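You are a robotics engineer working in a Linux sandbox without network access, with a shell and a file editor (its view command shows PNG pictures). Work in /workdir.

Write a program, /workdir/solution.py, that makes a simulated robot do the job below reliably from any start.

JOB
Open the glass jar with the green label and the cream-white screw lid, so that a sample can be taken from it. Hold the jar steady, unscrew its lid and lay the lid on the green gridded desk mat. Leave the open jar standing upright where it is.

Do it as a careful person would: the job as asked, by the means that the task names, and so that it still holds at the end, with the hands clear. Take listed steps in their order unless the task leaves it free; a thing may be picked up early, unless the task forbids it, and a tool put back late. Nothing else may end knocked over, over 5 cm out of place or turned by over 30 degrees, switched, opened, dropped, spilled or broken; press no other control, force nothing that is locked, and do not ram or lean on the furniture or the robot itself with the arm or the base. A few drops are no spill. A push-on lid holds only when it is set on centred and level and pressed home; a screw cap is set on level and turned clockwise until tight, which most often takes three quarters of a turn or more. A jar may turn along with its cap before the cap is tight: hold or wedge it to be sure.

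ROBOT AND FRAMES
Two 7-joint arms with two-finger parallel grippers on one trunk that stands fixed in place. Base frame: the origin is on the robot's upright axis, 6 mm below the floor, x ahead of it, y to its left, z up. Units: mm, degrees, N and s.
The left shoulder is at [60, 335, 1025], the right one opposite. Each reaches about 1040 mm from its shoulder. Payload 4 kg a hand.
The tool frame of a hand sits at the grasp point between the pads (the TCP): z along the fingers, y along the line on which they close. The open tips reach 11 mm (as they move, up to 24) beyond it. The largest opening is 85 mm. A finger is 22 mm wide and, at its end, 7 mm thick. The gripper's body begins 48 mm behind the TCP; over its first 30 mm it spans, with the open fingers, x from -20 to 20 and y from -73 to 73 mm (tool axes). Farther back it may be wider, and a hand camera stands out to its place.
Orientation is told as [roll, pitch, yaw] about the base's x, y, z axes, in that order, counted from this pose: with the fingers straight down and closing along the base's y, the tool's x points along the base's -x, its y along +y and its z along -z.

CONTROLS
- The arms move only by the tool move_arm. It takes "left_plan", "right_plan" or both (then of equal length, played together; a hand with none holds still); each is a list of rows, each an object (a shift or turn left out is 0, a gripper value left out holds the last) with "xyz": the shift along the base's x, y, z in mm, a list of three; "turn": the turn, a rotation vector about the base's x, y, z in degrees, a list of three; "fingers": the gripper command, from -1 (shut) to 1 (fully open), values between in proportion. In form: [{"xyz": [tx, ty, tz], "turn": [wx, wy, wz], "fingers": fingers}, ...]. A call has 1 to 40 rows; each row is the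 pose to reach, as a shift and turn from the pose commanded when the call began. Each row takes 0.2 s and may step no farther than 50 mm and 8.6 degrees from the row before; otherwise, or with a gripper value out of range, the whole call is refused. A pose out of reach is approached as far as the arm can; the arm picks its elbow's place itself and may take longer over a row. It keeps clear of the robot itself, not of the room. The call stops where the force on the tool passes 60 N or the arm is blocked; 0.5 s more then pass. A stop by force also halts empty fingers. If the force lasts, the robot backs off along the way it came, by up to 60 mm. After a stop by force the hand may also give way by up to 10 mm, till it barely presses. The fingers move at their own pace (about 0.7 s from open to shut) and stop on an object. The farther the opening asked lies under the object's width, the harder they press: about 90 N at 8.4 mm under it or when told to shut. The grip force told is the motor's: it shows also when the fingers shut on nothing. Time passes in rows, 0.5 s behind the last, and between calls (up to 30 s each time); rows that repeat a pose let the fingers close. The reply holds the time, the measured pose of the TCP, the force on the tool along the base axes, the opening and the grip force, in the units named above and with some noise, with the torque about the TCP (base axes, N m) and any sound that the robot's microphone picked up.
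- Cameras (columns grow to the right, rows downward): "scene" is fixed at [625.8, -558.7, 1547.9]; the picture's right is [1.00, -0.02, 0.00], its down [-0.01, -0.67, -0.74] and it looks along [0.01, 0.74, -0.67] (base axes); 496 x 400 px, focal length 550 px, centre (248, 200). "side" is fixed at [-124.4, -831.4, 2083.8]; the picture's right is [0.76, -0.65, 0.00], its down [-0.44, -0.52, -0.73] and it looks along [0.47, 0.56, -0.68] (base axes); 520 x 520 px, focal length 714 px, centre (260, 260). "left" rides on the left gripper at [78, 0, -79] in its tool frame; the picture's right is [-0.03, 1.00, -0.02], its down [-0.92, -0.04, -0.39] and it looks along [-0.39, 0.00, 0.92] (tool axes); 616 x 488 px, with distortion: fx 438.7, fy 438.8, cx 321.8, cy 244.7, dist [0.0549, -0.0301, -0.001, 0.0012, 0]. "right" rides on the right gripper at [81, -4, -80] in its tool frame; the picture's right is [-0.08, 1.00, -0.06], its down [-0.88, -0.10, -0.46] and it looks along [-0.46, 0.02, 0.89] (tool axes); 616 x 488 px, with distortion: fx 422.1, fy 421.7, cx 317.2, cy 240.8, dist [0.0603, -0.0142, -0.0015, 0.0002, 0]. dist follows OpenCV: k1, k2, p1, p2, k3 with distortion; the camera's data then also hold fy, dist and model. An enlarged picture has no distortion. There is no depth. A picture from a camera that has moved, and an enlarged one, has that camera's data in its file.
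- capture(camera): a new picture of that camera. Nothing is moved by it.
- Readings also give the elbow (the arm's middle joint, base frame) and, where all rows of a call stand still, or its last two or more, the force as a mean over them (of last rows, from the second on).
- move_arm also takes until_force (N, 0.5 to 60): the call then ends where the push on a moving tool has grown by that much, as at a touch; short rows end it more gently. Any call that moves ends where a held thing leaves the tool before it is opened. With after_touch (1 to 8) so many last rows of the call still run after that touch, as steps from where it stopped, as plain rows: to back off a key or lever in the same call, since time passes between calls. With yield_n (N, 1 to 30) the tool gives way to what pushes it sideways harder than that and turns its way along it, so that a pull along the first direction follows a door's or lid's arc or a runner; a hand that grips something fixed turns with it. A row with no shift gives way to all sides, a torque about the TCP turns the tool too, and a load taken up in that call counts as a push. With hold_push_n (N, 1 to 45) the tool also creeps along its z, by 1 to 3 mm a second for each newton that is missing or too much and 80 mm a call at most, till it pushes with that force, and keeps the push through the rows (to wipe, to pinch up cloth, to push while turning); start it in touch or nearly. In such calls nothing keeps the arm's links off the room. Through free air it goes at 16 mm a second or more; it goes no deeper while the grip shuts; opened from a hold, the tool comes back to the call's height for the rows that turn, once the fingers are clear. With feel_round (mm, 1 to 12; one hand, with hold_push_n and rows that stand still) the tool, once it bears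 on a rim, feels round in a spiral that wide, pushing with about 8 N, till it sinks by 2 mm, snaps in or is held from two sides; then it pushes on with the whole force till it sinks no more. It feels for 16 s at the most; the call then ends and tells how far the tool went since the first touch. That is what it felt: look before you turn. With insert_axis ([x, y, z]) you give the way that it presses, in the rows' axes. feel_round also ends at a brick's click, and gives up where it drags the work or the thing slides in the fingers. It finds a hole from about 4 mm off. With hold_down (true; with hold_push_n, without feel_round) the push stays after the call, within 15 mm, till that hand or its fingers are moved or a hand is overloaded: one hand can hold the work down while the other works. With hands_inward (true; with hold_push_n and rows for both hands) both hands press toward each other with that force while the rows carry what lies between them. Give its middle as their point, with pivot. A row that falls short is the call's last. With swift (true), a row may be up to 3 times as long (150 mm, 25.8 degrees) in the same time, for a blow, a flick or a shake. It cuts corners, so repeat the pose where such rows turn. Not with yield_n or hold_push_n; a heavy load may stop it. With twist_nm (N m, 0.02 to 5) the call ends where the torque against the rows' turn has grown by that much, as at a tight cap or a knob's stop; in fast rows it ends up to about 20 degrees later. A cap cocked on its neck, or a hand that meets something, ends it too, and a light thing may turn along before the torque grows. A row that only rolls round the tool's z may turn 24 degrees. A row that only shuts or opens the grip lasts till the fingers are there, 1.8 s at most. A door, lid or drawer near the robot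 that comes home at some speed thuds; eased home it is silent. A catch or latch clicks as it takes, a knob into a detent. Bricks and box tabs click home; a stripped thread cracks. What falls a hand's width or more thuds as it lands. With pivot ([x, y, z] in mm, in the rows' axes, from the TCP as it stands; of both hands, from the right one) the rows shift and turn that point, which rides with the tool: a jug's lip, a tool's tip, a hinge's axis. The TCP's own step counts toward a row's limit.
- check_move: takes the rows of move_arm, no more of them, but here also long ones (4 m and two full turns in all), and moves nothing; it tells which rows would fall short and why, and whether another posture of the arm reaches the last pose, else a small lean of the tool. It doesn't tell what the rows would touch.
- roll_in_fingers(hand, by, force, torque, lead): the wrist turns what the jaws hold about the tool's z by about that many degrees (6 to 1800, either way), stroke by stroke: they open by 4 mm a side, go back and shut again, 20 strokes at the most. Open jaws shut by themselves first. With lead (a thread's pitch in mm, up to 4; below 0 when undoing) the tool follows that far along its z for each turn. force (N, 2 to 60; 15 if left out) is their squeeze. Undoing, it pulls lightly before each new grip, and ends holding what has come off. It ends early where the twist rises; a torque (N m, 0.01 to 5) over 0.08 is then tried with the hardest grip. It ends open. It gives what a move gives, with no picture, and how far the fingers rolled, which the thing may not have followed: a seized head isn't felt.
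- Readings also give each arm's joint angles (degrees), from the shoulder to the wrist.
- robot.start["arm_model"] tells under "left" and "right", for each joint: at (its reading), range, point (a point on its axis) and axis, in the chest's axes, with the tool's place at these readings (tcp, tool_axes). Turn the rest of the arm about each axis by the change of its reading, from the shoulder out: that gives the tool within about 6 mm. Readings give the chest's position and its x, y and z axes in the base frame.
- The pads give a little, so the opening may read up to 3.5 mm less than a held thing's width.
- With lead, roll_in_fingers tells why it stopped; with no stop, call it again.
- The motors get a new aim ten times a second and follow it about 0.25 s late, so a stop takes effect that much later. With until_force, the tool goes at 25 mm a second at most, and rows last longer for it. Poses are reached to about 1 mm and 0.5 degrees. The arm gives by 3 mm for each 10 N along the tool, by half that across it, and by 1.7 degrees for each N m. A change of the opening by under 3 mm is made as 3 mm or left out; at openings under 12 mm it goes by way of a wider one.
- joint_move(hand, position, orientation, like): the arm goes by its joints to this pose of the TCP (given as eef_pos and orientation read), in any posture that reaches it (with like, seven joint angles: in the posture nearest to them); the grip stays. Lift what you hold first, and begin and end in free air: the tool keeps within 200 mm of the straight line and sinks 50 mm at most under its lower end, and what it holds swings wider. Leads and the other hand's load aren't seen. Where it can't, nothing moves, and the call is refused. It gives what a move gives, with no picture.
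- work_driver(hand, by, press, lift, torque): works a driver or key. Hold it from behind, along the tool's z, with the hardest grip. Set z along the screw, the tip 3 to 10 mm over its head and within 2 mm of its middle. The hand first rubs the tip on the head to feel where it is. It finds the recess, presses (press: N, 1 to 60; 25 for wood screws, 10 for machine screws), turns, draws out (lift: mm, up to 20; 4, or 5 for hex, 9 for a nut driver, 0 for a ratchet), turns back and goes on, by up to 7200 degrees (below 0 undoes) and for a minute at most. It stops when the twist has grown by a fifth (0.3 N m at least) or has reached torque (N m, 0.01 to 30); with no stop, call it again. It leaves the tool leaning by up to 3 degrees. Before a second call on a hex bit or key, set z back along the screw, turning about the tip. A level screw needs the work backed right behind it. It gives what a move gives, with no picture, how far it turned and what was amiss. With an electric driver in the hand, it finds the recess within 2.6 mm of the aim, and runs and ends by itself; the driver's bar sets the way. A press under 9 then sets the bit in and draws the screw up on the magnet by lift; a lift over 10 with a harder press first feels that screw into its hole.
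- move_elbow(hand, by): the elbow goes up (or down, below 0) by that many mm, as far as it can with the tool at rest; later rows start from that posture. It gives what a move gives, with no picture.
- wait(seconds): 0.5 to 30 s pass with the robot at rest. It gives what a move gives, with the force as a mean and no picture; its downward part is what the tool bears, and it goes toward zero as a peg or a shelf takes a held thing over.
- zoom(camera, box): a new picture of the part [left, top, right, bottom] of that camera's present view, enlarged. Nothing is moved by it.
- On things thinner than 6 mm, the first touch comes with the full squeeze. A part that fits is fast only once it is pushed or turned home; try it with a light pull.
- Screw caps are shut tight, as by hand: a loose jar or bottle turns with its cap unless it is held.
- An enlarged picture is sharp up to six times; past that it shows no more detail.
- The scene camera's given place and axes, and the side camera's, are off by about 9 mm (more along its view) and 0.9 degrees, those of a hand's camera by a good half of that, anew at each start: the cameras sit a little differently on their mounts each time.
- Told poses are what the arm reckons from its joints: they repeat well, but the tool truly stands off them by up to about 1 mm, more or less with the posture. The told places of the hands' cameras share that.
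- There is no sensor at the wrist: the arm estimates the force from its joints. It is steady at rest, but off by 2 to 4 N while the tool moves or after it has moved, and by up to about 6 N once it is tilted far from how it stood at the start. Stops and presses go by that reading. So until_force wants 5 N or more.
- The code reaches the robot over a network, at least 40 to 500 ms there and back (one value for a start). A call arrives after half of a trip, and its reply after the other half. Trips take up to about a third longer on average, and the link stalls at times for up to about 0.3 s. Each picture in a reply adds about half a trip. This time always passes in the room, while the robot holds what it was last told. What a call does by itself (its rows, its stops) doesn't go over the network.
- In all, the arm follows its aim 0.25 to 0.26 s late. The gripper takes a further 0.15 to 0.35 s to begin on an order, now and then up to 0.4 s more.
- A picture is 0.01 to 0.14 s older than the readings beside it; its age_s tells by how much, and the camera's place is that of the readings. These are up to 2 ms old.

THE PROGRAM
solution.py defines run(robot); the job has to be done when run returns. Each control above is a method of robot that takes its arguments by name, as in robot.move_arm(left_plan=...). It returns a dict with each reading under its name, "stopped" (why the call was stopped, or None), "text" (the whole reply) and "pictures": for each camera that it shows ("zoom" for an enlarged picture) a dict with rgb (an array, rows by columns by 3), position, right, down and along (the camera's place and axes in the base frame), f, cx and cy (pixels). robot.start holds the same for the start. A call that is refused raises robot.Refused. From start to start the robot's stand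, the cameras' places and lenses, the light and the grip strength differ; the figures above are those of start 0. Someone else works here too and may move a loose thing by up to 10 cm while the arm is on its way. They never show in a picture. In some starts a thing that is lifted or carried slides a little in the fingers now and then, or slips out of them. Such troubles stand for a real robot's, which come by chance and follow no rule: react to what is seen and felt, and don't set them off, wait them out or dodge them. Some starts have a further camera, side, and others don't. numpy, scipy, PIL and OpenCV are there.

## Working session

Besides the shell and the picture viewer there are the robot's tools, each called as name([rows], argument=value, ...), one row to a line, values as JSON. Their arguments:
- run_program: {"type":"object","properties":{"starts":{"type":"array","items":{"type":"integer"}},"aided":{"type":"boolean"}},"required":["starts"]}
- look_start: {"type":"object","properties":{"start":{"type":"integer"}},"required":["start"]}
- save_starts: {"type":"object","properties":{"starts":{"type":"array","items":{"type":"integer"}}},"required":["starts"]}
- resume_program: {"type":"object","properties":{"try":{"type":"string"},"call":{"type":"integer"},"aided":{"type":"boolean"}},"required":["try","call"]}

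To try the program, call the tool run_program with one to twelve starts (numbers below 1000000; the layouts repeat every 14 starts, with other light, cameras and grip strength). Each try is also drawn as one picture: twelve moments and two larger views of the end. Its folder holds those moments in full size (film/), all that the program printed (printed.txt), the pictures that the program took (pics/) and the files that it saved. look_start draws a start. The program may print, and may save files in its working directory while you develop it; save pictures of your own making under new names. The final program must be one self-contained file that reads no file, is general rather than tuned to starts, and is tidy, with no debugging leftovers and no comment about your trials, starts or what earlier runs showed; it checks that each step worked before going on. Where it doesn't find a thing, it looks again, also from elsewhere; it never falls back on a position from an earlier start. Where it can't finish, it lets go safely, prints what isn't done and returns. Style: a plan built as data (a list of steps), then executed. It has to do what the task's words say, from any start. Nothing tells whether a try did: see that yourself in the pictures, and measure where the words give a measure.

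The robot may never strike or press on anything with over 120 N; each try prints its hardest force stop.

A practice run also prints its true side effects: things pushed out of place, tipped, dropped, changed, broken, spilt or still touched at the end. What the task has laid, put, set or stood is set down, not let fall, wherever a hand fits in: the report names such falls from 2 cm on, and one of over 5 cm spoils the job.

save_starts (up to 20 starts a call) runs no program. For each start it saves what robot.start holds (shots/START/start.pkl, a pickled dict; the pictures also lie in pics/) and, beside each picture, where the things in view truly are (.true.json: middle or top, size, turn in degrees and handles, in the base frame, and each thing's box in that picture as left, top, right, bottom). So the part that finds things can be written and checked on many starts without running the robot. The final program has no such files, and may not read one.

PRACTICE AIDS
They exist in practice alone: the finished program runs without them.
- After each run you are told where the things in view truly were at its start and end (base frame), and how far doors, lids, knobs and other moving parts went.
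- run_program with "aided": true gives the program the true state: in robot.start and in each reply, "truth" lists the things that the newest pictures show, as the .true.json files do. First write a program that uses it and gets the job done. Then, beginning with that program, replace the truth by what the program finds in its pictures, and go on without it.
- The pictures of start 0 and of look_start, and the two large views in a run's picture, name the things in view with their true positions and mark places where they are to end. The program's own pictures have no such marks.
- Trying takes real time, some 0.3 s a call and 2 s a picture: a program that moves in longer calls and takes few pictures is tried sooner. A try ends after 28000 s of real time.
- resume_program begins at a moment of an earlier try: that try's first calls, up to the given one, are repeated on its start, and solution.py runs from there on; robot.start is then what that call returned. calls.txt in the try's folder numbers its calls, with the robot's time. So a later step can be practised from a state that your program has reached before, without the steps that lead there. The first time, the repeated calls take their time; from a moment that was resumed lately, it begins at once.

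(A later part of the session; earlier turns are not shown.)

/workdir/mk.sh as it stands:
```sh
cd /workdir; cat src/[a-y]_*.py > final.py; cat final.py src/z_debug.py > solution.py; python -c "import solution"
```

```bash
cd /workdir && for s in 22409 29407; do grep -n capture runs/029_start$s/calls.txt | awk '{printf "%s ",$1}' | sed -E 's/[0-9]+://g'; echo; grep -v "s move_arm$\|s capture$" runs/029_start$s/calls.txt | head -20| tr '\n' ';'; ls runs/029_start$s/pics | grep left.png | tr '\n' ' ' | sed 's/_left.png//g'; echo; done; python - <<'EOF'
import cv2,numpy as np,glob
d='runs/029_start22409/pics/'
L=sorted(glob.glob(d+'*_left.png'));R=sorted(glob.glob(d+'*_right.png'))
L=[f for f in L if int(f.split('/')[-1][:3])>100];R=[f for f in R if int(f.split('/')[-1][:3])>100]
def t(f):
    im=cv2.resize(cv2.imread(f),None,fx=.42,fy=.42,interpolation=cv2.INTER_AREA);cv2.putText(im,f.split('/')[-1][:3],(5,20),0,.6,(0,255,255),2);return im
cv2.imwrite('f22409.png',np.vstack([np.hstack([t(f) for f in X[k:k+6]]) for k in (0,6) for X in (L,R)]))
EOF
```

```text
1 2 3 4 7 8 9 11 13 15 17 19 21 23 38 39 46 47 50 51 63 64 147 148 162 163 169 170 173 174 193 194 197 198 216 217 236 237 265 266 270 271 273 274 293 294 297 298 329 330 334 335 337 338 356 357 360 361 377 378 397 398 424 425 429 430 432 433 452 453 456 457 489 490 493 494 497 498 
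25 30.2 s move_elbow;27 33.6 s move_elbow;29 35.8 s move_elbow;31 38.9 s move_elbow;33 41.3 s move_elbow;35 45.0 s move_elbow;37 48.1 s move_elbow;41 58.3 s move_elbow;43 60.8 s move_elbow;45 63.5 s move_elbow;49 67.0 s move_elbow;124 181.5 s move_elbow;126 184.0 s move_elbow;135 198.7 s move_elbow;166 245.0 s move_elbow;168 247.2 s move_elbow;172 251.2 s move_elbow;182 265.4 s move_elbow;184 268.0 s move_elbow;186 270.8 s move_elbow;000 001 003 008 012 015 017 027 046 056 060 077 176 193 201 205 227 231 252 274 306 311 314 335 339 374 379 382 402 407 425 446 474 479 482 503 507 542 546 550 
1 2 3 4 7 8 9 11 13 15 17 19 21 23 36 37 44 45 47 48 64 65 171 172 182 183 194 195 198 199 
29 27.9 s move_elbow;31 30.1 s move_elbow;33 33.0 s move_elbow;35 35.2 s move_elbow;39 45.0 s move_elbow;41 47.1 s move_elbow;43 49.1 s move_elbow;55 62.4 s move_elbow;57 64.7 s move_elbow;59 67.6 s move_elbow;61 69.5 s move_elbow;63 71.3 s move_elbow;75 86.6 s move_elbow;92 110.0 s move_elbow;94 112.0 s move_elbow;102 123.7 s move_elbow;130 160.6 s move_elbow;138 171.5 s move_elbow;140 173.9 s move_elbow;158 197.6 s move_elbow;000 001 003 007 011 014 016 025 041 051 054 075 200 212 226 230 
```

View /workdir/f22409.png

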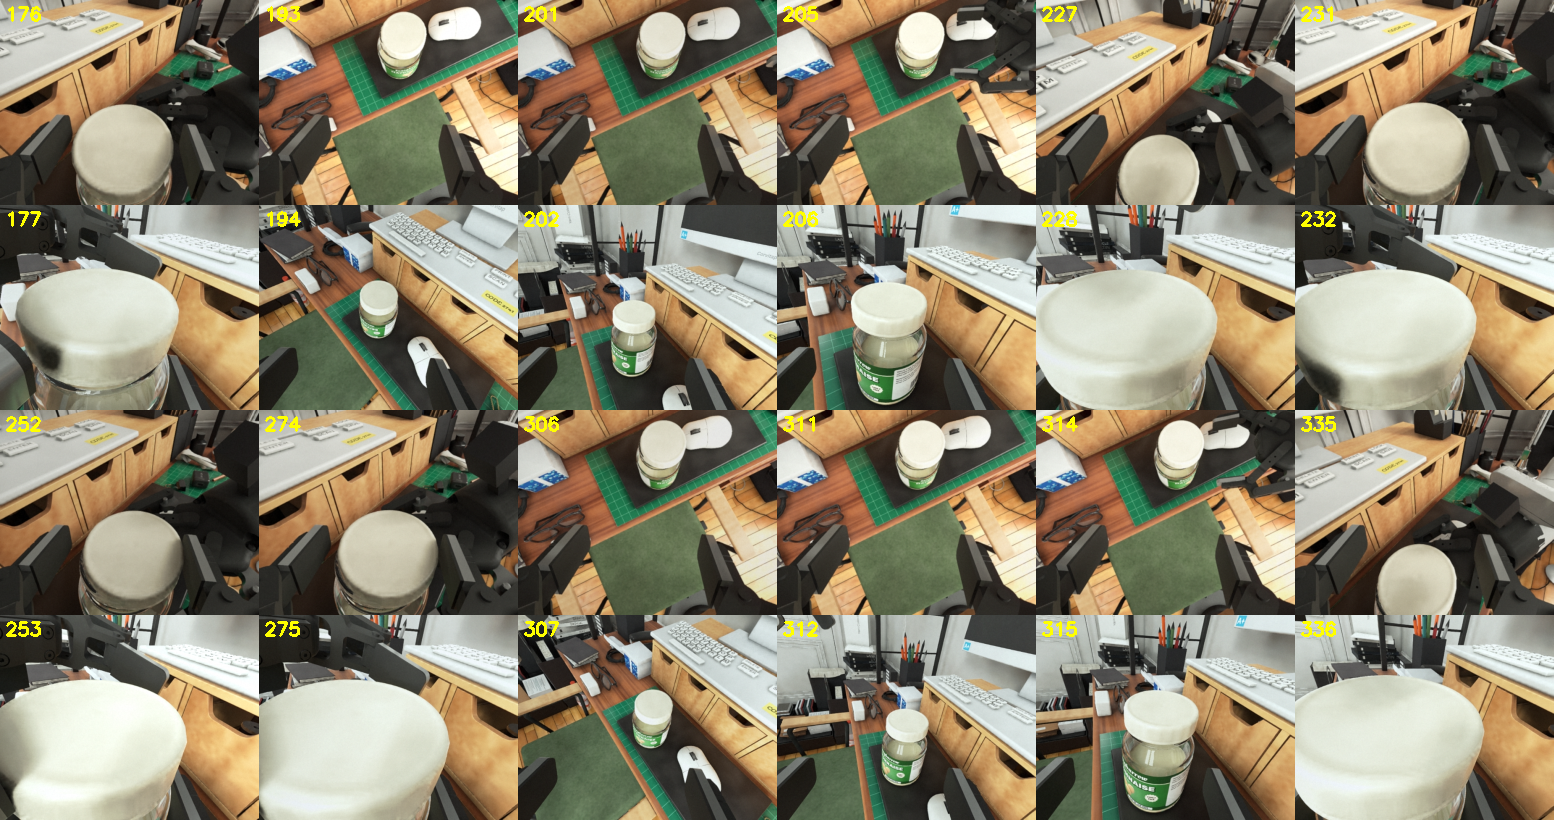

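```bash
cd /workdir && sh mk.sh && sed -n '147,162p' runs/029_start22409/calls.txt | tr '\n' ';' | sed 's/ s move_arm//g'
```

```text
147 215.8 s capture;148 216.2 s capture;149 219.6;150 220.7;151 222.6;152 225.9;153 227.3;154 228.7;155 230.0;156 233.4;157 234.7;158 236.2;159 237.5;160 238.7;161 239.9;162 240.2 s capture;
```

run_program(starts=[22409,29407], aided=true)

```text
start 22409: the program ran to its end; ended at 263 s after 176 calls; force stops 0; side effects: none; picture: runs/030_start22409/film.png
truly, at the start (base frame, mm): mayonnaise jar middle [808.0, 19.0, 836.0], turned -84.0 degrees; colour pencil middle [780.0, -344.0, 770.0], turned 178.0 degrees; lid middle [808.0, 19.0, 891.0], turned -84.0 degrees; computer mouse middle [841.0, -115.0, 794.0], turned -14.0 degrees; desk thermometer middle [722.0, 230.0, 783.0], turned -84.0 degrees; gridded desk mat middle [840.0, -124.0, 766.0], turned -84.0 degrees; colour pencil middle [821.0, -382.0, 770.0], turned 162.0 degrees
truly, at the end (base frame, mm): mayonnaise jar middle [807.0, 20.0, 836.0], turned -83.0 degrees; computer mouse middle [841.0, -115.0, 794.0], turned -14.0 degrees; drawing tablet middle [841.0, -70.0, 772.0], turned -83.0 degrees; gridded desk mat middle [840.0, -124.0, 766.0], turned -84.0 degrees; lid middle [796.0, 131.0, 775.0], turned -149.0 degrees; desk thermometer middle [722.0, 230.0, 783.0], turned -84.0 degrees; keyboard space key middle [945.0, 108.0, 900.0], slid to -0.0 (shut 0.0, open 2.0); folded glasses middle [772.0, 251.0, 786.0], turned -79.0 degrees; keyboard b key middle [968.0, 116.0, 900.0], slid to -0.0 (shut 0.0, open 2.0); keyboard n key middle [970.0, 98.0, 900.0], slid to -0.0 (shut 0.0, open 2.0); keyboard v key middle [965.0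, 135.0, 900.0], slid to -0.0 (shut 0.0, open 2.0); keyboard c key middle [963.0, 153.0, 900.0], slid to -0.0 (shut 0.0, open 2.0); keyboard scan key middle [1018.0, -80.0, 900.0], slid to -0.0 (shut 0.0, open 2.0); keyboard middle [991.0, 25.0, 891.0], turned -84.0 degrees; keyboard x key middle [961.0, 171.0, 900.0], slid to -0.0 (shut 0.0, open 2.0); keyboard m key middle [995.0, 32.0, 900.0], slid to -0.0 (shut 0.0, open 2.0)
truly, parts that move: desk lamp head turns from -70 (shut) to 15 (open) degrees: -0 at the start, -0 to -0 on the way, -0 at the end; keyboard space key slides from 0 (shut) to 2 (open) mm: -0 at the start, -0 to -0 on the way, -0 at the end; keyboard n key slides from 0 (shut) to 2 (open) mm: -0 at the start, -0 to -0 on the way, -0 at the end; keyboard v key slides from 0 (shut) to 2 (open) mm: -0 at the start, -0 to -0 on the way, -0 at the end; keyboard j key slides from 0 (shut) to 2 (open) mm: -0 at the start, -0 to -0 on the way, -0 at the end; keyboard k key slides from 0 (shut) to 2 (open) mm: -0 at the start, -0 to -0 on the way, -0 at the end; keyboard l key slides from 0 (shut) to 2 (open) mm: -0 at the start, -0 to -0 on the way, -0 at the end; keyboard g key slides from 0 (shut) to 2 (open) mm: -0 at the start, -0 to -0 on the way, -0 at the end
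Done: the jar stands open and its lid lies on the mat.

start 29407: the program ran to its end; ended at 256 s after 200 calls; force stops 0; side effects: none; picture: runs/030_start29407/film.png
truly, at the start (base frame, mm): mayonnaise jar middle [881.0, 109.0, 904.0], turned -41.0 degrees; key case middle [606.0, 505.0, 1288.0], turned -41.0 degrees
truly, at the end (base frame, mm): mayonnaise jar middle [882.0, 109.0, 904.0], turned -42.0 degrees; keyboard space key middle [926.0, 280.0, 965.0], slid to -0.0 (shut 0.0, open 3.0); lid middle [796.0, 180.0, 832.0], turned -123.0 degrees; desk thermometer middle [672.0, 196.0, 841.0], turned -29.0 degrees; keyboard c key middle [908.0, 329.0, 965.0], slid to -0.0 (shut 0.0, open 3.0); keyboard v key middle [923.0, 316.0, 965.0], slid to -0.0 (shut 0.0, open 3.0); keyboard x key middle [893.0, 342.0, 965.0], slid to -0.0 (shut 0.0, open 3.0); keyboard b key middle [938.0, 303.0, 965.0], slid to -0.0 (shut 0.0, open 3.0); keyboard w key middle [878.0, 355.0, 965.0], slid to -0.0 (shut 0.0, open 3.0); keyboard n key middle [953.0, 289.0, 965.0], slid to -0.0 (shut 0.0, open 3.0); folded glasses middle [685.0, 268.0, 841.0], turned -36.0 degrees; pin box lid middle [780.0, 352.0, 889.0], turned -41.0 degrees; keyboard d key middle [916.0, 348.0, 965.0], slid to -0.0 (shut 0.0, open 3.0); keyboard f key middle [931.0, 335.0, 965.0], slid to -0.0 (shut 0.0, open 3.0); keyboard s key middle [902.0, 361.0, 965.0], slid to -0.0 (shut 0.0, open 3.0); keyboard g key middle [946.0, 322.0, 965.0], slid to -0.0 (shut 0.0, open 3.0)
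truly, parts that move: keyboard w key slides from 0 (shut) to 3 (open) mm: -0 at the start, -0 to -0 on the way, -0 at the end; keyboard space key slides from 0 (shut) to 3 (open) mm: -0 at the start, -0 to -0 on the way, -0 at the end; keyboard v key slides from 0 (shut) to 3 (open) mm: -0 at the start, -0 to -0 on the way, -0 at the end; keyboard b key slides from 0 (shut) to 3 (open) mm: -0 at the start, -0 to -0 on the way, -0 at the end; keyboard c key slides from 0 (shut) to 3 (open) mm: -0 at the start, -0 to -0 on the way, -0 at the end; keyboard n key slides from 0 (shut) to 3 (open) mm: -0 at the start, -0 to -0 on the way, -0 at the end; keyboard x key slides from 0 (shut) to 3 (open) mm: -0 at the start, -0 to -0 on the way, -0 at the end; keyboard f key slides from 0 (shut) to 3 (open) mm: -0 at the start, -0 to -0 on the way, -0 at the end
Done: the jar stands open and its lid lies on the mat.
```

```bash
cd /workdir && ls && cat mk.sh && wc -l src/*.py && cat src/e_arm.py
```

```text
base.py
cal.pkl
cal.py
dbg.py
ed.py
end021.png
exp.py
exp1.py
f22409.png
f5199.png
final.py
final_v1.py
final_v2.py
final_v3.py
kin.py
lg.sh
m1.png
m2.png
mk.py
mk.sh
ov.py
ov2.py
pics
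pulls.py
q.sh
runs
shots
sm.sh
solution.py
src
st.py
start0
t1.py
t2.py
t3.py
tools.py
vis.py
cd /workdir; cat src/[a-y]_*.py > final.py; cat final.py src/z_debug.py > solution.py; python -c "import solution"
   44 src/a_head.py
  123 src/b_view.py
  139 src/c_find.py
   55 src/d_desk.py
  133 src/e_arm.py
  458 src/f_job.py
   54 src/z_debug.py
   28 src/zz_drop.py
   16 src/zz_fake.py
    7 src/zz_fake2.py
 1057 total

# ---------------------------------------------------------------- the arms

OPEN = 85.0           # widest opening
HAND_LENGTH = 310.0   # wrist to grasp point
WRIST_REACH = 721.0   # shoulder to wrist, with the elbow still a little bent


def tool_axes(heading, dip, roll=180):
    """Fingers pointing along `heading`, `dip` below the horizontal; the default roll puts the camera on top."""
    aim = Rotation.from_euler("ZY", [heading, dip - 90], degrees=True).as_matrix()
    return aim @ FINGERS_DOWN @ Rotation.from_euler("z", roll, degrees=True).as_matrix()


def tip_length(opening):
    """How far the fingertips reach beyond the grasp point."""
    return 11 + 0.37 * (OPEN - opening)


def box_points(*sides):
    return grid(*[np.linspace(a, b, int(abs(b - a) / 6) + 2) for a, b in sides]).reshape(-1, 3)


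class Arm:
    """One arm with its gripper and camera. A pose is a pair of grasp point and tool axes."""

    def __init__(self, robot, side, readings, mount):
        self.robot, self.side, self.readings, self.mount = robot, side, readings, mount
        self.outward = 1 if side == "left" else -1
        self.shoulder = np.array([60.0, 335.0 * self.outward, 1025.0])
        self.point, self.axes = self.measured()
        self.camera = (self.look().told_position - self.point) @ self.axes

    def measured(self):
        turn = Rotation.from_euler("xyz", self.readings[f"{self.side}_orientation"], degrees=True)
        return np.array(self.readings[f"{self.side}_eef_pos"], float), turn.as_matrix() @ FINGERS_DOWN

    @property
    def opening(self):
        return self.readings[f"{self.side}_width"]

    @property
    def squeeze(self):
        return self.readings[f"{self.side}_grip_force"]

    def holds(self, width):
        """Whether the fingers press on something about that wide."""
        return self.squeeze > 4 and -8 < self.opening - width < 4

    def look(self):
        picture = self.robot.capture(camera=self.side)["pictures"][self.side]
        return View(picture, self.mount, self.measured()[1])

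    def heading_to(self, point):
        return bearing(point - self.shoulder)

    def reaches(self, point, axes):
        return np.linalg.norm(point - HAND_LENGTH * axes[:, 2] - self.shoulder) <= WRIST_REACH

    def shape(self, opening):
        """Points that fill the hand, in tool axes."""
        half, tip = opening / 2, tip_length(opening)
        finger = np.vstack([box_points((-11, 11), (half, half + 7), (tip - 8, tip)),
                            box_points((-11, 11), (half, half + 13), (tip - 37, tip - 8)),
                            box_points((-14, 14), (half, half + 31), (tip - 54, tip - 42)),
                            box_points((-14, 14), (50, max(68, half + 27)), (-90, tip - 54)),
                            box_points((-19, 19), (13, half + 12), (-75, tip - 38))])
        return np.vstack([finger, finger * [1, -1, 1],
                          box_points((-15, 15), (-42, 42), (-98, -48)),                     # palm
                          box_points((-34, 34), (-34, 34), (-200, -98)),                    # body
                          box_points((-55, -30), (-20, 20), (-118, -82)),                   # connector
                          box_points((30, 78), (-46, 46), (-165, -138)),                    # bracket
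                          box_points((-16, 18), (-13, 13), (-32, -1)) + self.camera])

    def command(self, rows, **options):
        """Plays the rows; tells whether they ran to their end."""
        reply = self.robot.move_arm(**{f"{self.side}_plan": rows}, **options)
        self.readings.update(reply)
        if reply["stopped"] or any(f"{self.side} hand out of reach" in key for key in reply):
            self.point, self.axes = self.measured()
            return False
        return True

    def path(self, poses, pace, turn_pace):
        """Straight lines through the poses, in steps no longer than the paces."""
        path = []
        for (start, start_axes), (end, end_axes) in zip([(self.point, self.axes), *poses], poses):
            turn = Rotation.from_matrix(end_axes @ start_axes.T).as_rotvec(degrees=True)
            count = int(max(np.linalg.norm(end - start) / pace, np.linalg.norm(turn) / turn_pace)) + 1
            path += [(start + t * (end - start), Rotation.from_rotvec(t * turn, degrees=True).as_matrix() @ start_axes)
                     for t in np.arange(1, count + 1) / count]
        return path

    def try_move(self, *poses, pace=30, turn_pace=7, **options):
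        """Goes through the poses; tells whether it arrived."""
        path = self.path(poses, pace, turn_pace)
        for first in range(0, len(path), 40):
            part = path[first:first + 40]
            rows = [{"xyz": (point - self.point).tolist(),
                     "turn": Rotation.from_matrix(axes @ self.axes.T).as_rotvec(degrees=True).tolist()}
                    for point, axes in part]
            if not self.command(rows, **options):
                return False
            self.point, self.axes = part[-1]
        return True

    def move(self, *poses, **options):
        if not self.try_move(*poses, **options) and np.linalg.norm(self.point - poses[-1][0]) > 3:
            raise Failure(f"the {self.side} hand could not get to its place")

    def travel(self, *poses, **options):
        """A longer move through free air, in legs, so that the elbow never swings out toward the furniture."""
        for leg in self.path(poses, 120, 12):
            self.move(leg, **options)
            self.raise_elbow()

    def raise_elbow(self):
        sideways = level(self.heading_to(self.point - HAND_LENGTH * self.axes[:, 2]) + 90 * self.outward)
        if (self.readings[f"{self.side}_elbow"] - self.shoulder) @ sideways > 35:
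            self.readings.update(self.robot.move_elbow(hand=self.side, by=150))

    def shift(self, by, **options):
        return self.try_move((self.point + by, self.axes), **options)

    def settle(self):
        """Takes out what the free hand stands off its commanded place."""
        error = self.point - self.measured()[0]
        if 0.7 < np.linalg.norm(error) < 30:
            self.command([{"xyz": error.tolist()}])

    def grip(self, opening):
        self.command([{"fingers": float(np.clip(2 * opening / OPEN - 1, -1, 1))}])
```

```bash
cd /workdir && cat src/f_job.py
```

```text
# ---------------------------------------------------------------- the job

HOLD_DIP = 12        # the holding hand comes in nearly level, which keeps its camera off the lid
TURN_DIP = 15        # so does the turning hand, which keeps its wrist bent and its elbow in
GUARD = 12           # push at which an approach is broken off
TOUCH = 6            # push that counts as a touch
FIRM = 12            # squeeze that carries the lid safely
PULL = 18            # pull that lifts an unscrewed lid off the neck
LIFT = 24            # takes the lid clear of the jar's neck
THREAD_PITCH = 5.0   # rise of the lid in a turn, roughly


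class Job:
    def __init__(self, robot):
        self.robot = robot
        self.mounts = np.zeros((2, 6))
        readings = dict(robot.start)
        self.turner = Arm(robot, "left", readings, self.mounts[0])
        self.holder = Arm(robot, "right", readings, self.mounts[1])
        self.arms = self.turner, self.holder
        self.clear_height = np.clip(max(arm.point[2] for arm in self.arms), 1100, 1180)
        self.views = []
        self.lid = self.lid_width = self.jar = self.desk = None
        self.jar_gripped = self.lid_loose = self.lid_lifted = False

    # Looking

    def look(self, *arms):
        views = [arm.look() for arm in arms]
        self.views += views
        return views

    def lookout(self, arm, heading=0, dip=65, roll=0):
        return np.array([540, 150 * arm.outward, self.clear_height]), tool_axes(heading, dip, roll)

    def slant_view(self, arm, swing, dip, distance):
        axes = tool_axes(arm.heading_to(self.jar.top) + swing, dip)
        return self.jar.top - distance * axes[:, 2], axes

    def survey(self, swing=0):
        """Pictures of the jar and its surroundings from both hands, which stay well clear of it."""
        heading = self.turner.heading_to(self.jar.top) + swing
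        poses = [(self.jar.top - 140 * level(heading) + 120 * UP, tool_axes(heading, 55)),
                 self.slant_view(self.holder, 25 + swing, 35, 180)]
        for arm, pose in zip(self.arms, poses):
            with suppress(Failure):   # a hand that falls short of its place still gives a good picture
                arm.travel(pose)
        return self.look(*self.arms)

    def find_jar(self):
        """Finds the jar roughly, from high over the desk."""
        places = grid(np.arange(450, 1150, 8), np.arange(-500, 500, 8), np.arange(720, 1120, 8))
        self.look(*self.arms)
        for heading, dip in (0, 62), (-15, 55), (15, 55):
            for arm in self.arms:
                arm.move(self.lookout(arm, heading - 8 * arm.outward, dip))
            views = self.look(*self.arms) + [View(self.robot.capture(camera="scene")["pictures"]["scene"])]
            top, votes = next(search(views, places, jar_likeness, USUAL_LID_RADIUS, slack=2))
            if votes > 1.4:
                self.jar = Cylinder(*top + 10 * UP, USUAL_LID_RADIUS, USUAL_JAR_HEIGHT)
                return
        raise Failure("no jar with a green label and a white lid was seen")

    def turn_cameras_up(self):
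        """Rolls both hands half round, with pictures on the way for the calibration."""
        for arm in self.arms:
            for roll in 60, 120, 180:
                arm.move(self.lookout(arm, roll=-roll * arm.outward), turn_pace=8.4)
                self.look(arm)

    def measure(self):
        """Measures lid, jar and desk from close by."""
        around = np.arange(-140, 141, 4)
        for swing in 0, 10, 20:
            self.turner.move(self.slant_view(self.turner, 15 - swing, 42, 200))
            views = self.look(self.turner) + self.survey(swing)
            calibrate(self.views[-18:], self.mounts)
            places = self.jar.top + grid(around, around, around[20:-20])
            top, votes = next(search(views, places, jar_likeness, USUAL_LID_RADIUS, slack=1))
            lid, support = measure_lid(views, top)
            if votes > 1.4 and support > 0.72:
                rough = replace(lid, radius=1.17 * lid.radius, height=USUAL_JAR_HEIGHT)
                self.lid, self.jar = lid, fit_outline(views, rough, body_outline, radius=4, height=30)[0]
                self.desk = Desk(views, self.jar)
                return
        raise Failure("the jar could not be measured")

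    def follow_jar(self):
        """Looks whether the jar still stands where it stood; returns by how much it has moved."""
        views, around = self.look(*self.arms), np.arange(-150, 151, 3)
        lid, support = fit_outline(views, self.lid, lid_outline, x=5, y=5)
        if support < 0.65:
            top, votes = next(search(views, lid.top + grid(around, around, [0]), jar_likeness, lid.radius, slack=1))
            lid, support = fit_outline(views, replace(lid, x=top[0], y=top[1]), lid_outline, x=15, y=15)
            if votes < 0.6 or support < 0.6:
                raise Failure("the jar has gone from view")
        return self.move_with_lid(lid)

    def move_with_lid(self, lid):
        """Notes that the jar has moved as the lid on it has; returns how far that is."""
        shift = lid.top - self.lid.top
        self.lid, self.jar = lid, replace(self.jar, x=self.jar.x + shift[0], y=self.jar.y + shift[1])
        return np.linalg.norm(shift)

    # Holding the jar

    @property
    def jar_width(self):
        """As far as the hand can span it."""
        return min(2 * self.jar.radius, OPEN)

    def holds_jar(self):
        return self.holder.holds(self.jar_width)

    def hold_pose(self, back=0, up=0):
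        """Round the glass, from as far to the right as the arm reaches, which leaves room for the other hand.

        A jar wider than the hand opens is seated between the fingertips, as deep as it goes.
        """
        short = tip_length(self.jar_width) + np.interp(self.jar.radius, [41, 42, 43, 46], [-5, -1, 5.5, 13])
        middle = self.jar.top - 0.4 * self.jar.height * UP
        for heading in self.holder.heading_to(middle) + np.arange(39, -1, -1):
            point, axes = middle - short * level(heading), tool_axes(heading, HOLD_DIP)
            if self.holder.reaches(point, axes):
                return point - back * level(heading) + up * UP, axes
        raise Failure("the jar is out of reach")

    def hold_jar(self):
        arm = self.holder
        for back, up in (130, 100), (60, 35):
            arm.travel(self.hold_pose(back, up))
            if self.follow_jar() > 8:
                raise Failure("the jar has been moved")
        arm.move(self.hold_pose(back=30), until_force=GUARD)
        arm.settle()
        arm.try_move(self.hold_pose(), pace=4, until_force=TOUCH)
        self.jar_gripped = True
        arm.grip(self.jar_width - 11)   # the full squeeze, but no more travel that could push a slipping jar away
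        if not self.holds_jar():
            raise Failure("the hand did not close on the jar")

    def release_jar(self):
        arm = self.holder
        if self.jar_gripped:
            arm.grip(OPEN)
            self.jar_gripped = False
        if arm.point[2] < self.jar.z + 20:
            backward = -level(bearing(arm.axes[:, 2]))
            arm.move((arm.point + 30 * backward + 5 * UP, arm.axes),
                     (self.jar.top + 140 * backward + 60 * UP, arm.axes), pace=15)

    # Unscrewing

    @property
    def lid_opening(self):
        return min(2 * self.lid.radius + 11, OPEN)

    def holds_lid(self):
        return self.turner.holds(2 * self.lid.radius)

    def lid_pose(self, heading, dip, tips_above=0.0):
        """Pads on both sides of the lid, their lowest corners `tips_above` its lower edge."""
        sine, cosine = np.sin(np.radians(dip)), np.cos(np.radians(dip))
        height = tip_length(2 * self.lid.radius) * sine + 11 * cosine + tips_above - self.lid.height
        return self.lid.top + height * UP - 3 * level(heading), tool_axes(heading, dip)

    def free_headings(self, dip, rise):
        """Headings at which the lid on the jar can be taken and raised, clear of the other hand and the desk's back."""
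        point, axes = self.holder.measured()
        other = cKDTree(point + self.holder.shape(self.holder.opening) @ axes.T)
        hand, straight = self.turner.shape(self.lid_opening), self.turner.heading_to(self.lid.top)
        headings = []
        for heading in np.arange(max(self.desk.rightward - 3, straight - 35), straight + 10):
            point, axes = self.lid_pose(heading, dip)
            points = [point + height * UP for height in np.linspace(0, rise, 3)]
            if any(other.query(p + hand @ axes.T, distance_upper_bound=4)[0].min() < 4 for p in points):
                break
            if all(self.turner.reaches(p, axes) for p in points):
                headings.append(heading)
        return headings

    def refit_lid(self):
        """Measures the lid on the jar anew; tells whether it is there."""
        lid, support = fit_outline(self.look(*self.arms), self.lid, lid_outline, x=7, y=7, z=5)
        if support > 0.45:
            self.move_with_lid(lid)
        return support > 0.45

    def grip_lid(self, hard):
        """Turning takes the full squeeze, which also tells the lid's width; for carrying, a part of it will do."""
        arm = self.turner
        arm.settle()
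        for opening in [0] if hard else [self.lid_width - 3.5, self.lid_width - 7]:
            arm.grip(opening)
            if self.holds_lid() and arm.squeeze > FIRM:
                break
        else:
            raise Failure("the hand did not close on the lid")
        if hard:
            self.lid_width = arm.opening

    def pull_lid(self, by, **options):
        """Raises the hand with the lid; returns how far it has parted from the hand that holds the jar."""
        before = self.turner.measured()[0] - self.holder.measured()[0]
        self.turner.shift(by * UP, **options)
        return (self.turner.measured()[0] - self.holder.measured()[0] - before)[2]

    def lid_gives(self):
        """Pulls lightly on the lid: while it is on its thread, it keeps the hands together."""
        pull = 6
        parted = self.pull_lid(pull, pace=3)
        self.turner.shift(-pull * UP, pace=3)
        return parted > pull / 2

    def stroke(self, first, last):
        """Swings the lid round its axis from one heading to the other, and the open hand back."""
        arm = self.turner
        limit = {"twist_nm": 1.5} if self.lid_loose else {}   # a loose lid that jams would take the jar along
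        self.grip_lid(hard=True)
        self.lid.z += THREAD_PITCH * (last - first) / 360
        arm.move(self.lid_pose(last, TURN_DIP), turn_pace=5, **limit)
        self.lid_loose = self.lid_loose or self.lid_gives()
        arm.grip(self.lid_opening)
        arm.travel(self.lid_pose(first, TURN_DIP), turn_pace=4)

    def unscrew_lid(self):
        """Turns the lid counter-clockwise, stroke by stroke, until it can be lifted off."""
        arm, dip = self.turner, TURN_DIP
        headings = self.free_headings(dip, 12)
        if len(headings) < 8:
            raise Failure("there is no room to turn the lid")
        first, last = max(headings[0], headings[-1] - 38), headings[-1]
        arm.travel((self.lid.top + 90 * UP - 50 * level(last), tool_axes(last, dip)), self.lid_pose(first, dip, 45))
        if not self.refit_lid():
            raise Failure("the lid is not where it should be")
        arm.grip(self.lid_opening)
        arm.move(self.lid_pose(first, dip, 30), self.lid_pose(first, dip), until_force=GUARD)
        for _ in range(int(900 / (last - first))):
            if not self.holds_jar():
                raise Failure("the jar is slipping from the holding hand")
            if self.lid_loose and self.lift_lid():
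                return
            self.stroke(first, last)
        raise Failure("the lid does not come off")

    def lift_lid(self):
        """Takes the loose lid as steeply as the arm can, so that the hand will clear the desk, and lifts it."""
        arm, turning = self.turner, (self.turner.point, self.turner.axes)
        self.refit_lid()
        for dip in range(60, 19, -2):
            headings = self.free_headings(dip, LIFT + 4)
            if len(headings) >= 3:
                break
        else:
            raise Failure("there is no room to lift the lid")
        pose = self.lid_pose(headings[-3], dip, 2.5)
        arm.move(pose, turn_pace=5)
        arm.raise_elbow()
        self.grip_lid(hard=False)
        if self.pull_lid(LIFT, pace=2, until_force=PULL) > LIFT - 5 or not self.holds_lid():
            self.lid.z += LIFT
            self.lid_lifted = self.holds_lid()
            return True
        arm.move(pose, pace=3)
        arm.grip(self.lid_opening)
        arm.travel(turning)
        return False

    # Laying the lid down

    def clears_jar(self, points):
        beside = points[points[:, 2] < self.jar.z + 8] - self.jar.top
        return (np.hypot(beside[:, 0], beside[:, 1]) > self.jar.radius + 5).all()

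    def choose_spot(self):
        """The place and pose that put most of the held lid on bare mat, with the hand clear of things nearby."""
        arm, desk, lid = self.turner, self.desk, self.lid
        share = desk.share_on_mat(lid.radius) * (desk.room > lid.radius + 2.5)
        worth = share + 0.002 * np.minimum(desk.room - lid.radius, 10)
        peaks = (share > 0.52) & (worth > ndimage.maximum_filter(worth, 5) - 0.002)
        hand, best = arm.shape(self.lid_opening), (-np.inf, None, None)
        for heading in desk.rightward + np.arange(0, 70, 6):
            turn = Rotation.from_euler("z", heading - bearing(arm.axes[:, 2]), degrees=True).as_matrix()
            axes, offset = turn @ arm.axes, turn @ (arm.point - lid.top) + lid.height * UP
            for place, value in zip(desk.places[peaks], worth[peaks]):
                if value > best[0] and arm.reaches(place + offset, axes):
                    points = place + offset + hand @ axes.T
                    value -= 0.002 * desk.crowding(points) + 0.0005 * abs(heading - arm.heading_to(place))
                    if value > best[0] and self.clears_jar(points):
                        best = value, place, (place + offset, axes)
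        if best[1] is None:
            raise Failure("there is no free spot on the mat within reach")
        return best[1:]

    def check_grip(self):
        if not self.holds_lid():
            raise Failure("the lid has slipped from the hand")

    def touch_down(self, point, axes):
        """Lowers the held lid until it bears on something; returns how far above `point` that is."""
        if self.turner.try_move((point + 14 * UP, axes), pace=4, until_force=TOUCH):
            if self.turner.try_move((point - 12 * UP, axes), pace=1, until_force=TOUCH):
                raise Failure("the lid met nothing to lie on")
        return self.turner.point[2] - point[2]

    def lay_lid(self):
        arm, hover = self.turner, 30
        if not self.lid_lifted:
            self.fetch_lid()
        self.check_grip()
        spot, (point, axes) = self.choose_spot()
        start = arm.point
        self.lid = replace(self.lid, x=spot[0], y=spot[1], z=spot[2] + self.lid.height + hover)
        arm.travel((np.r_[point[:2], start[2]], axes), pace=15, turn_pace=5)
        arm.move((point + hover * UP, axes), until_force=GUARD)
        self.release_jar()
        arm.settle()

        # The lid may have slid along the pads on the way.
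        forward = level(bearing(axes[:, 2]))
        seen, support = fit_outline(self.look(*self.arms), self.lid, lid_outline, x=10, y=10, z=8)
        if support > 0.7:
            slid = seen.top - self.lid.top
            point = point - (slid @ forward) * forward - slid[2] * UP

        # If it stops too high, its rim has caught on the edge of what lies next to the spot.
        for back in 0, 3, 6, 1:
            self.check_grip()
            gap = self.touch_down(point - back * forward, axes)
            if gap < 5:
                break
        if gap > 15 or not self.holds_lid():
            raise Failure("the lid could not be set down")
        self.let_go_of_lid()
        self.lid = self.find_lid()
        on_mat = self.desk.at(self.desk.share_on_mat(self.lid.radius), self.lid.top[None])[0]
        if on_mat < 0.5 or self.lid.z - self.lid.height > self.desk.z + 5:
            raise Failure("the lid does not lie flat on the mat")

    def let_go_of_lid(self):
        arm = self.turner
        if arm.opening < self.lid_opening - 3:
            arm.grip(self.lid_opening)
        self.lid_lifted = False
        if arm.point[2] < self.jar.z + 45:
            arm.shift((self.jar.z + 50 - arm.point[2]) * UP, pace=12)

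    def find_lid(self):
        """Finds the lid lying on the desk, or fallen back onto the jar."""
        around, resting = np.arange(-300, 301, 3), self.desk.z + self.lid.height
        places = grid(self.jar.x + around, self.jar.y + around, [resting, resting + 9, self.jar.z + 10])
        views = []
        for swing in 0, -15, 12:
            views += self.survey(swing)
            fits = [(None, 0)]
            for top, _ in itertools.islice(search(views, places, lid_likeness, self.lid.radius, slack=0), 6):
                seeing = [view for view in views if self.clears_jar(np.linspace(view.told_position, top, 60))]
                if len(seeing) >= 2:
                    rough = Cylinder(*top, self.lid.radius, self.lid.height)
                    fits.append(fit_outline(seeing, rough, lid_outline, x=10, y=10, z=10))
            lid, support = max(fits, key=lambda fit: fit[1])
            if support > 0.72:
                return lid
        if support > 0.5 and self.on_jar(lid):   # a lid that sits askew on the neck fits less well
            return lid
        raise Failure("the lid is nowhere to be seen")

    def on_jar(self, lid):
        return np.linalg.norm(lid.top - self.jar.top) < lid.radius

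    def fetch_lid(self):
        """Takes the lid up again from where it has come to lie."""
        self.withdraw()
        self.lid = self.find_lid()
        if self.on_jar(self.lid):
            self.hold_jar()
            self.unscrew_lid()
        else:
            self.pick_up_lid()

    def pick_up_lid(self):
        """Lifts the lid off the desk, and above the jar unless it lies well to the left of it."""
        arm, desk = self.turner, self.desk
        aside = (self.jar.top - self.lid.top) @ level(desk.rightward) > self.jar.radius + self.lid.radius
        rise = 40 if aside else self.jar.z + LIFT - self.lid.z
        hand, straight, options = arm.shape(self.lid_opening), arm.heading_to(self.lid.top), []
        for dip, heading in itertools.product(range(70, 34, -5), np.arange(desk.rightward - 10, straight + 20, 5)):
            point, axes = self.lid_pose(heading, dip, 2.5)
            points = point + hand @ axes.T
            if arm.reaches(point, axes) and arm.reaches(point + rise * UP, axes) and self.clears_jar(points):
                options.append((desk.crowding(points) + abs(dip - 58) + 0.2 * abs(heading - straight), point, axes))
        if not options:
            raise Failure("the lid lies out of reach")
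        _, point, axes = min(options, key=lambda option: option[0])
        backward = -level(bearing(axes[:, 2]))
        arm.travel((np.r_[point[:2], self.jar.z + 45] + 40 * backward, axes))
        arm.move((point + rise * UP, axes), until_force=GUARD)
        arm.try_move((point, axes), pace=4, until_force=TOUCH)
        self.grip_lid(hard=False)
        self.lid_lifted = True
        self.lid.z += rise
        arm.move((arm.point + rise * UP, axes), pace=10)

    def check_jar(self):
        """The jar stands upright where it stood."""
        for swing in 0, 15:
            if fit_outline(self.survey(swing), self.jar, body_outline, x=12, y=12)[1] > 0.7:
                return
        raise Failure("the jar is not seen standing in its place")

    # Ways out

    def withdraw(self):
        """Lets go of lid and jar; a lid that hangs in the hand is first lowered onto what is under it."""
        if self.desk is None:
            return
        if self.lid_lifted and self.holds_lid():
            self.turner.shift((self.desk.z + 10 - self.turner.point[2]) * UP, pace=2, until_force=TOUCH)
        self.let_go_of_lid()
        self.release_jar()


@dataclass
class Step:
    name: str
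    action: Callable[[Job], None]
    retry_from: str = ""   # the step to take up again if this one fails


PLAN = [
    Step("find the jar", Job.find_jar),
    Step("turn the hand cameras up", Job.turn_cameras_up),
    Step("measure jar and mat", Job.measure, retry_from="measure jar and mat"),
    Step("hold the jar steady", Job.hold_jar, retry_from="measure jar and mat"),
    Step("unscrew the lid", Job.unscrew_lid, retry_from="measure jar and mat"),
    Step("lay the lid on the mat", Job.lay_lid, retry_from="lay the lid on the mat"),
    Step("see that the jar stands in its place", Job.check_jar),
]


def run(robot):
    job, names = Job(robot), [step.name for step in PLAN]
    number, retries = 0, 6
    while number < len(PLAN):
        step = PLAN[number]
        try:
            step.action(job)
            number += 1
        except (Failure, robot.Refused) as trouble:
            print(f"Could not {step.name}: {trouble}.")
            with suppress(Failure, robot.Refused):
                job.withdraw()
            if not (step.retry_from and retries):
                print(f"Not done: {'; '.join(names[number:])}.")
                return
            number, retries = names.index(step.retry_from), retries - 1
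    print("Done: the jar stands open and its lid lies on the mat.")
```

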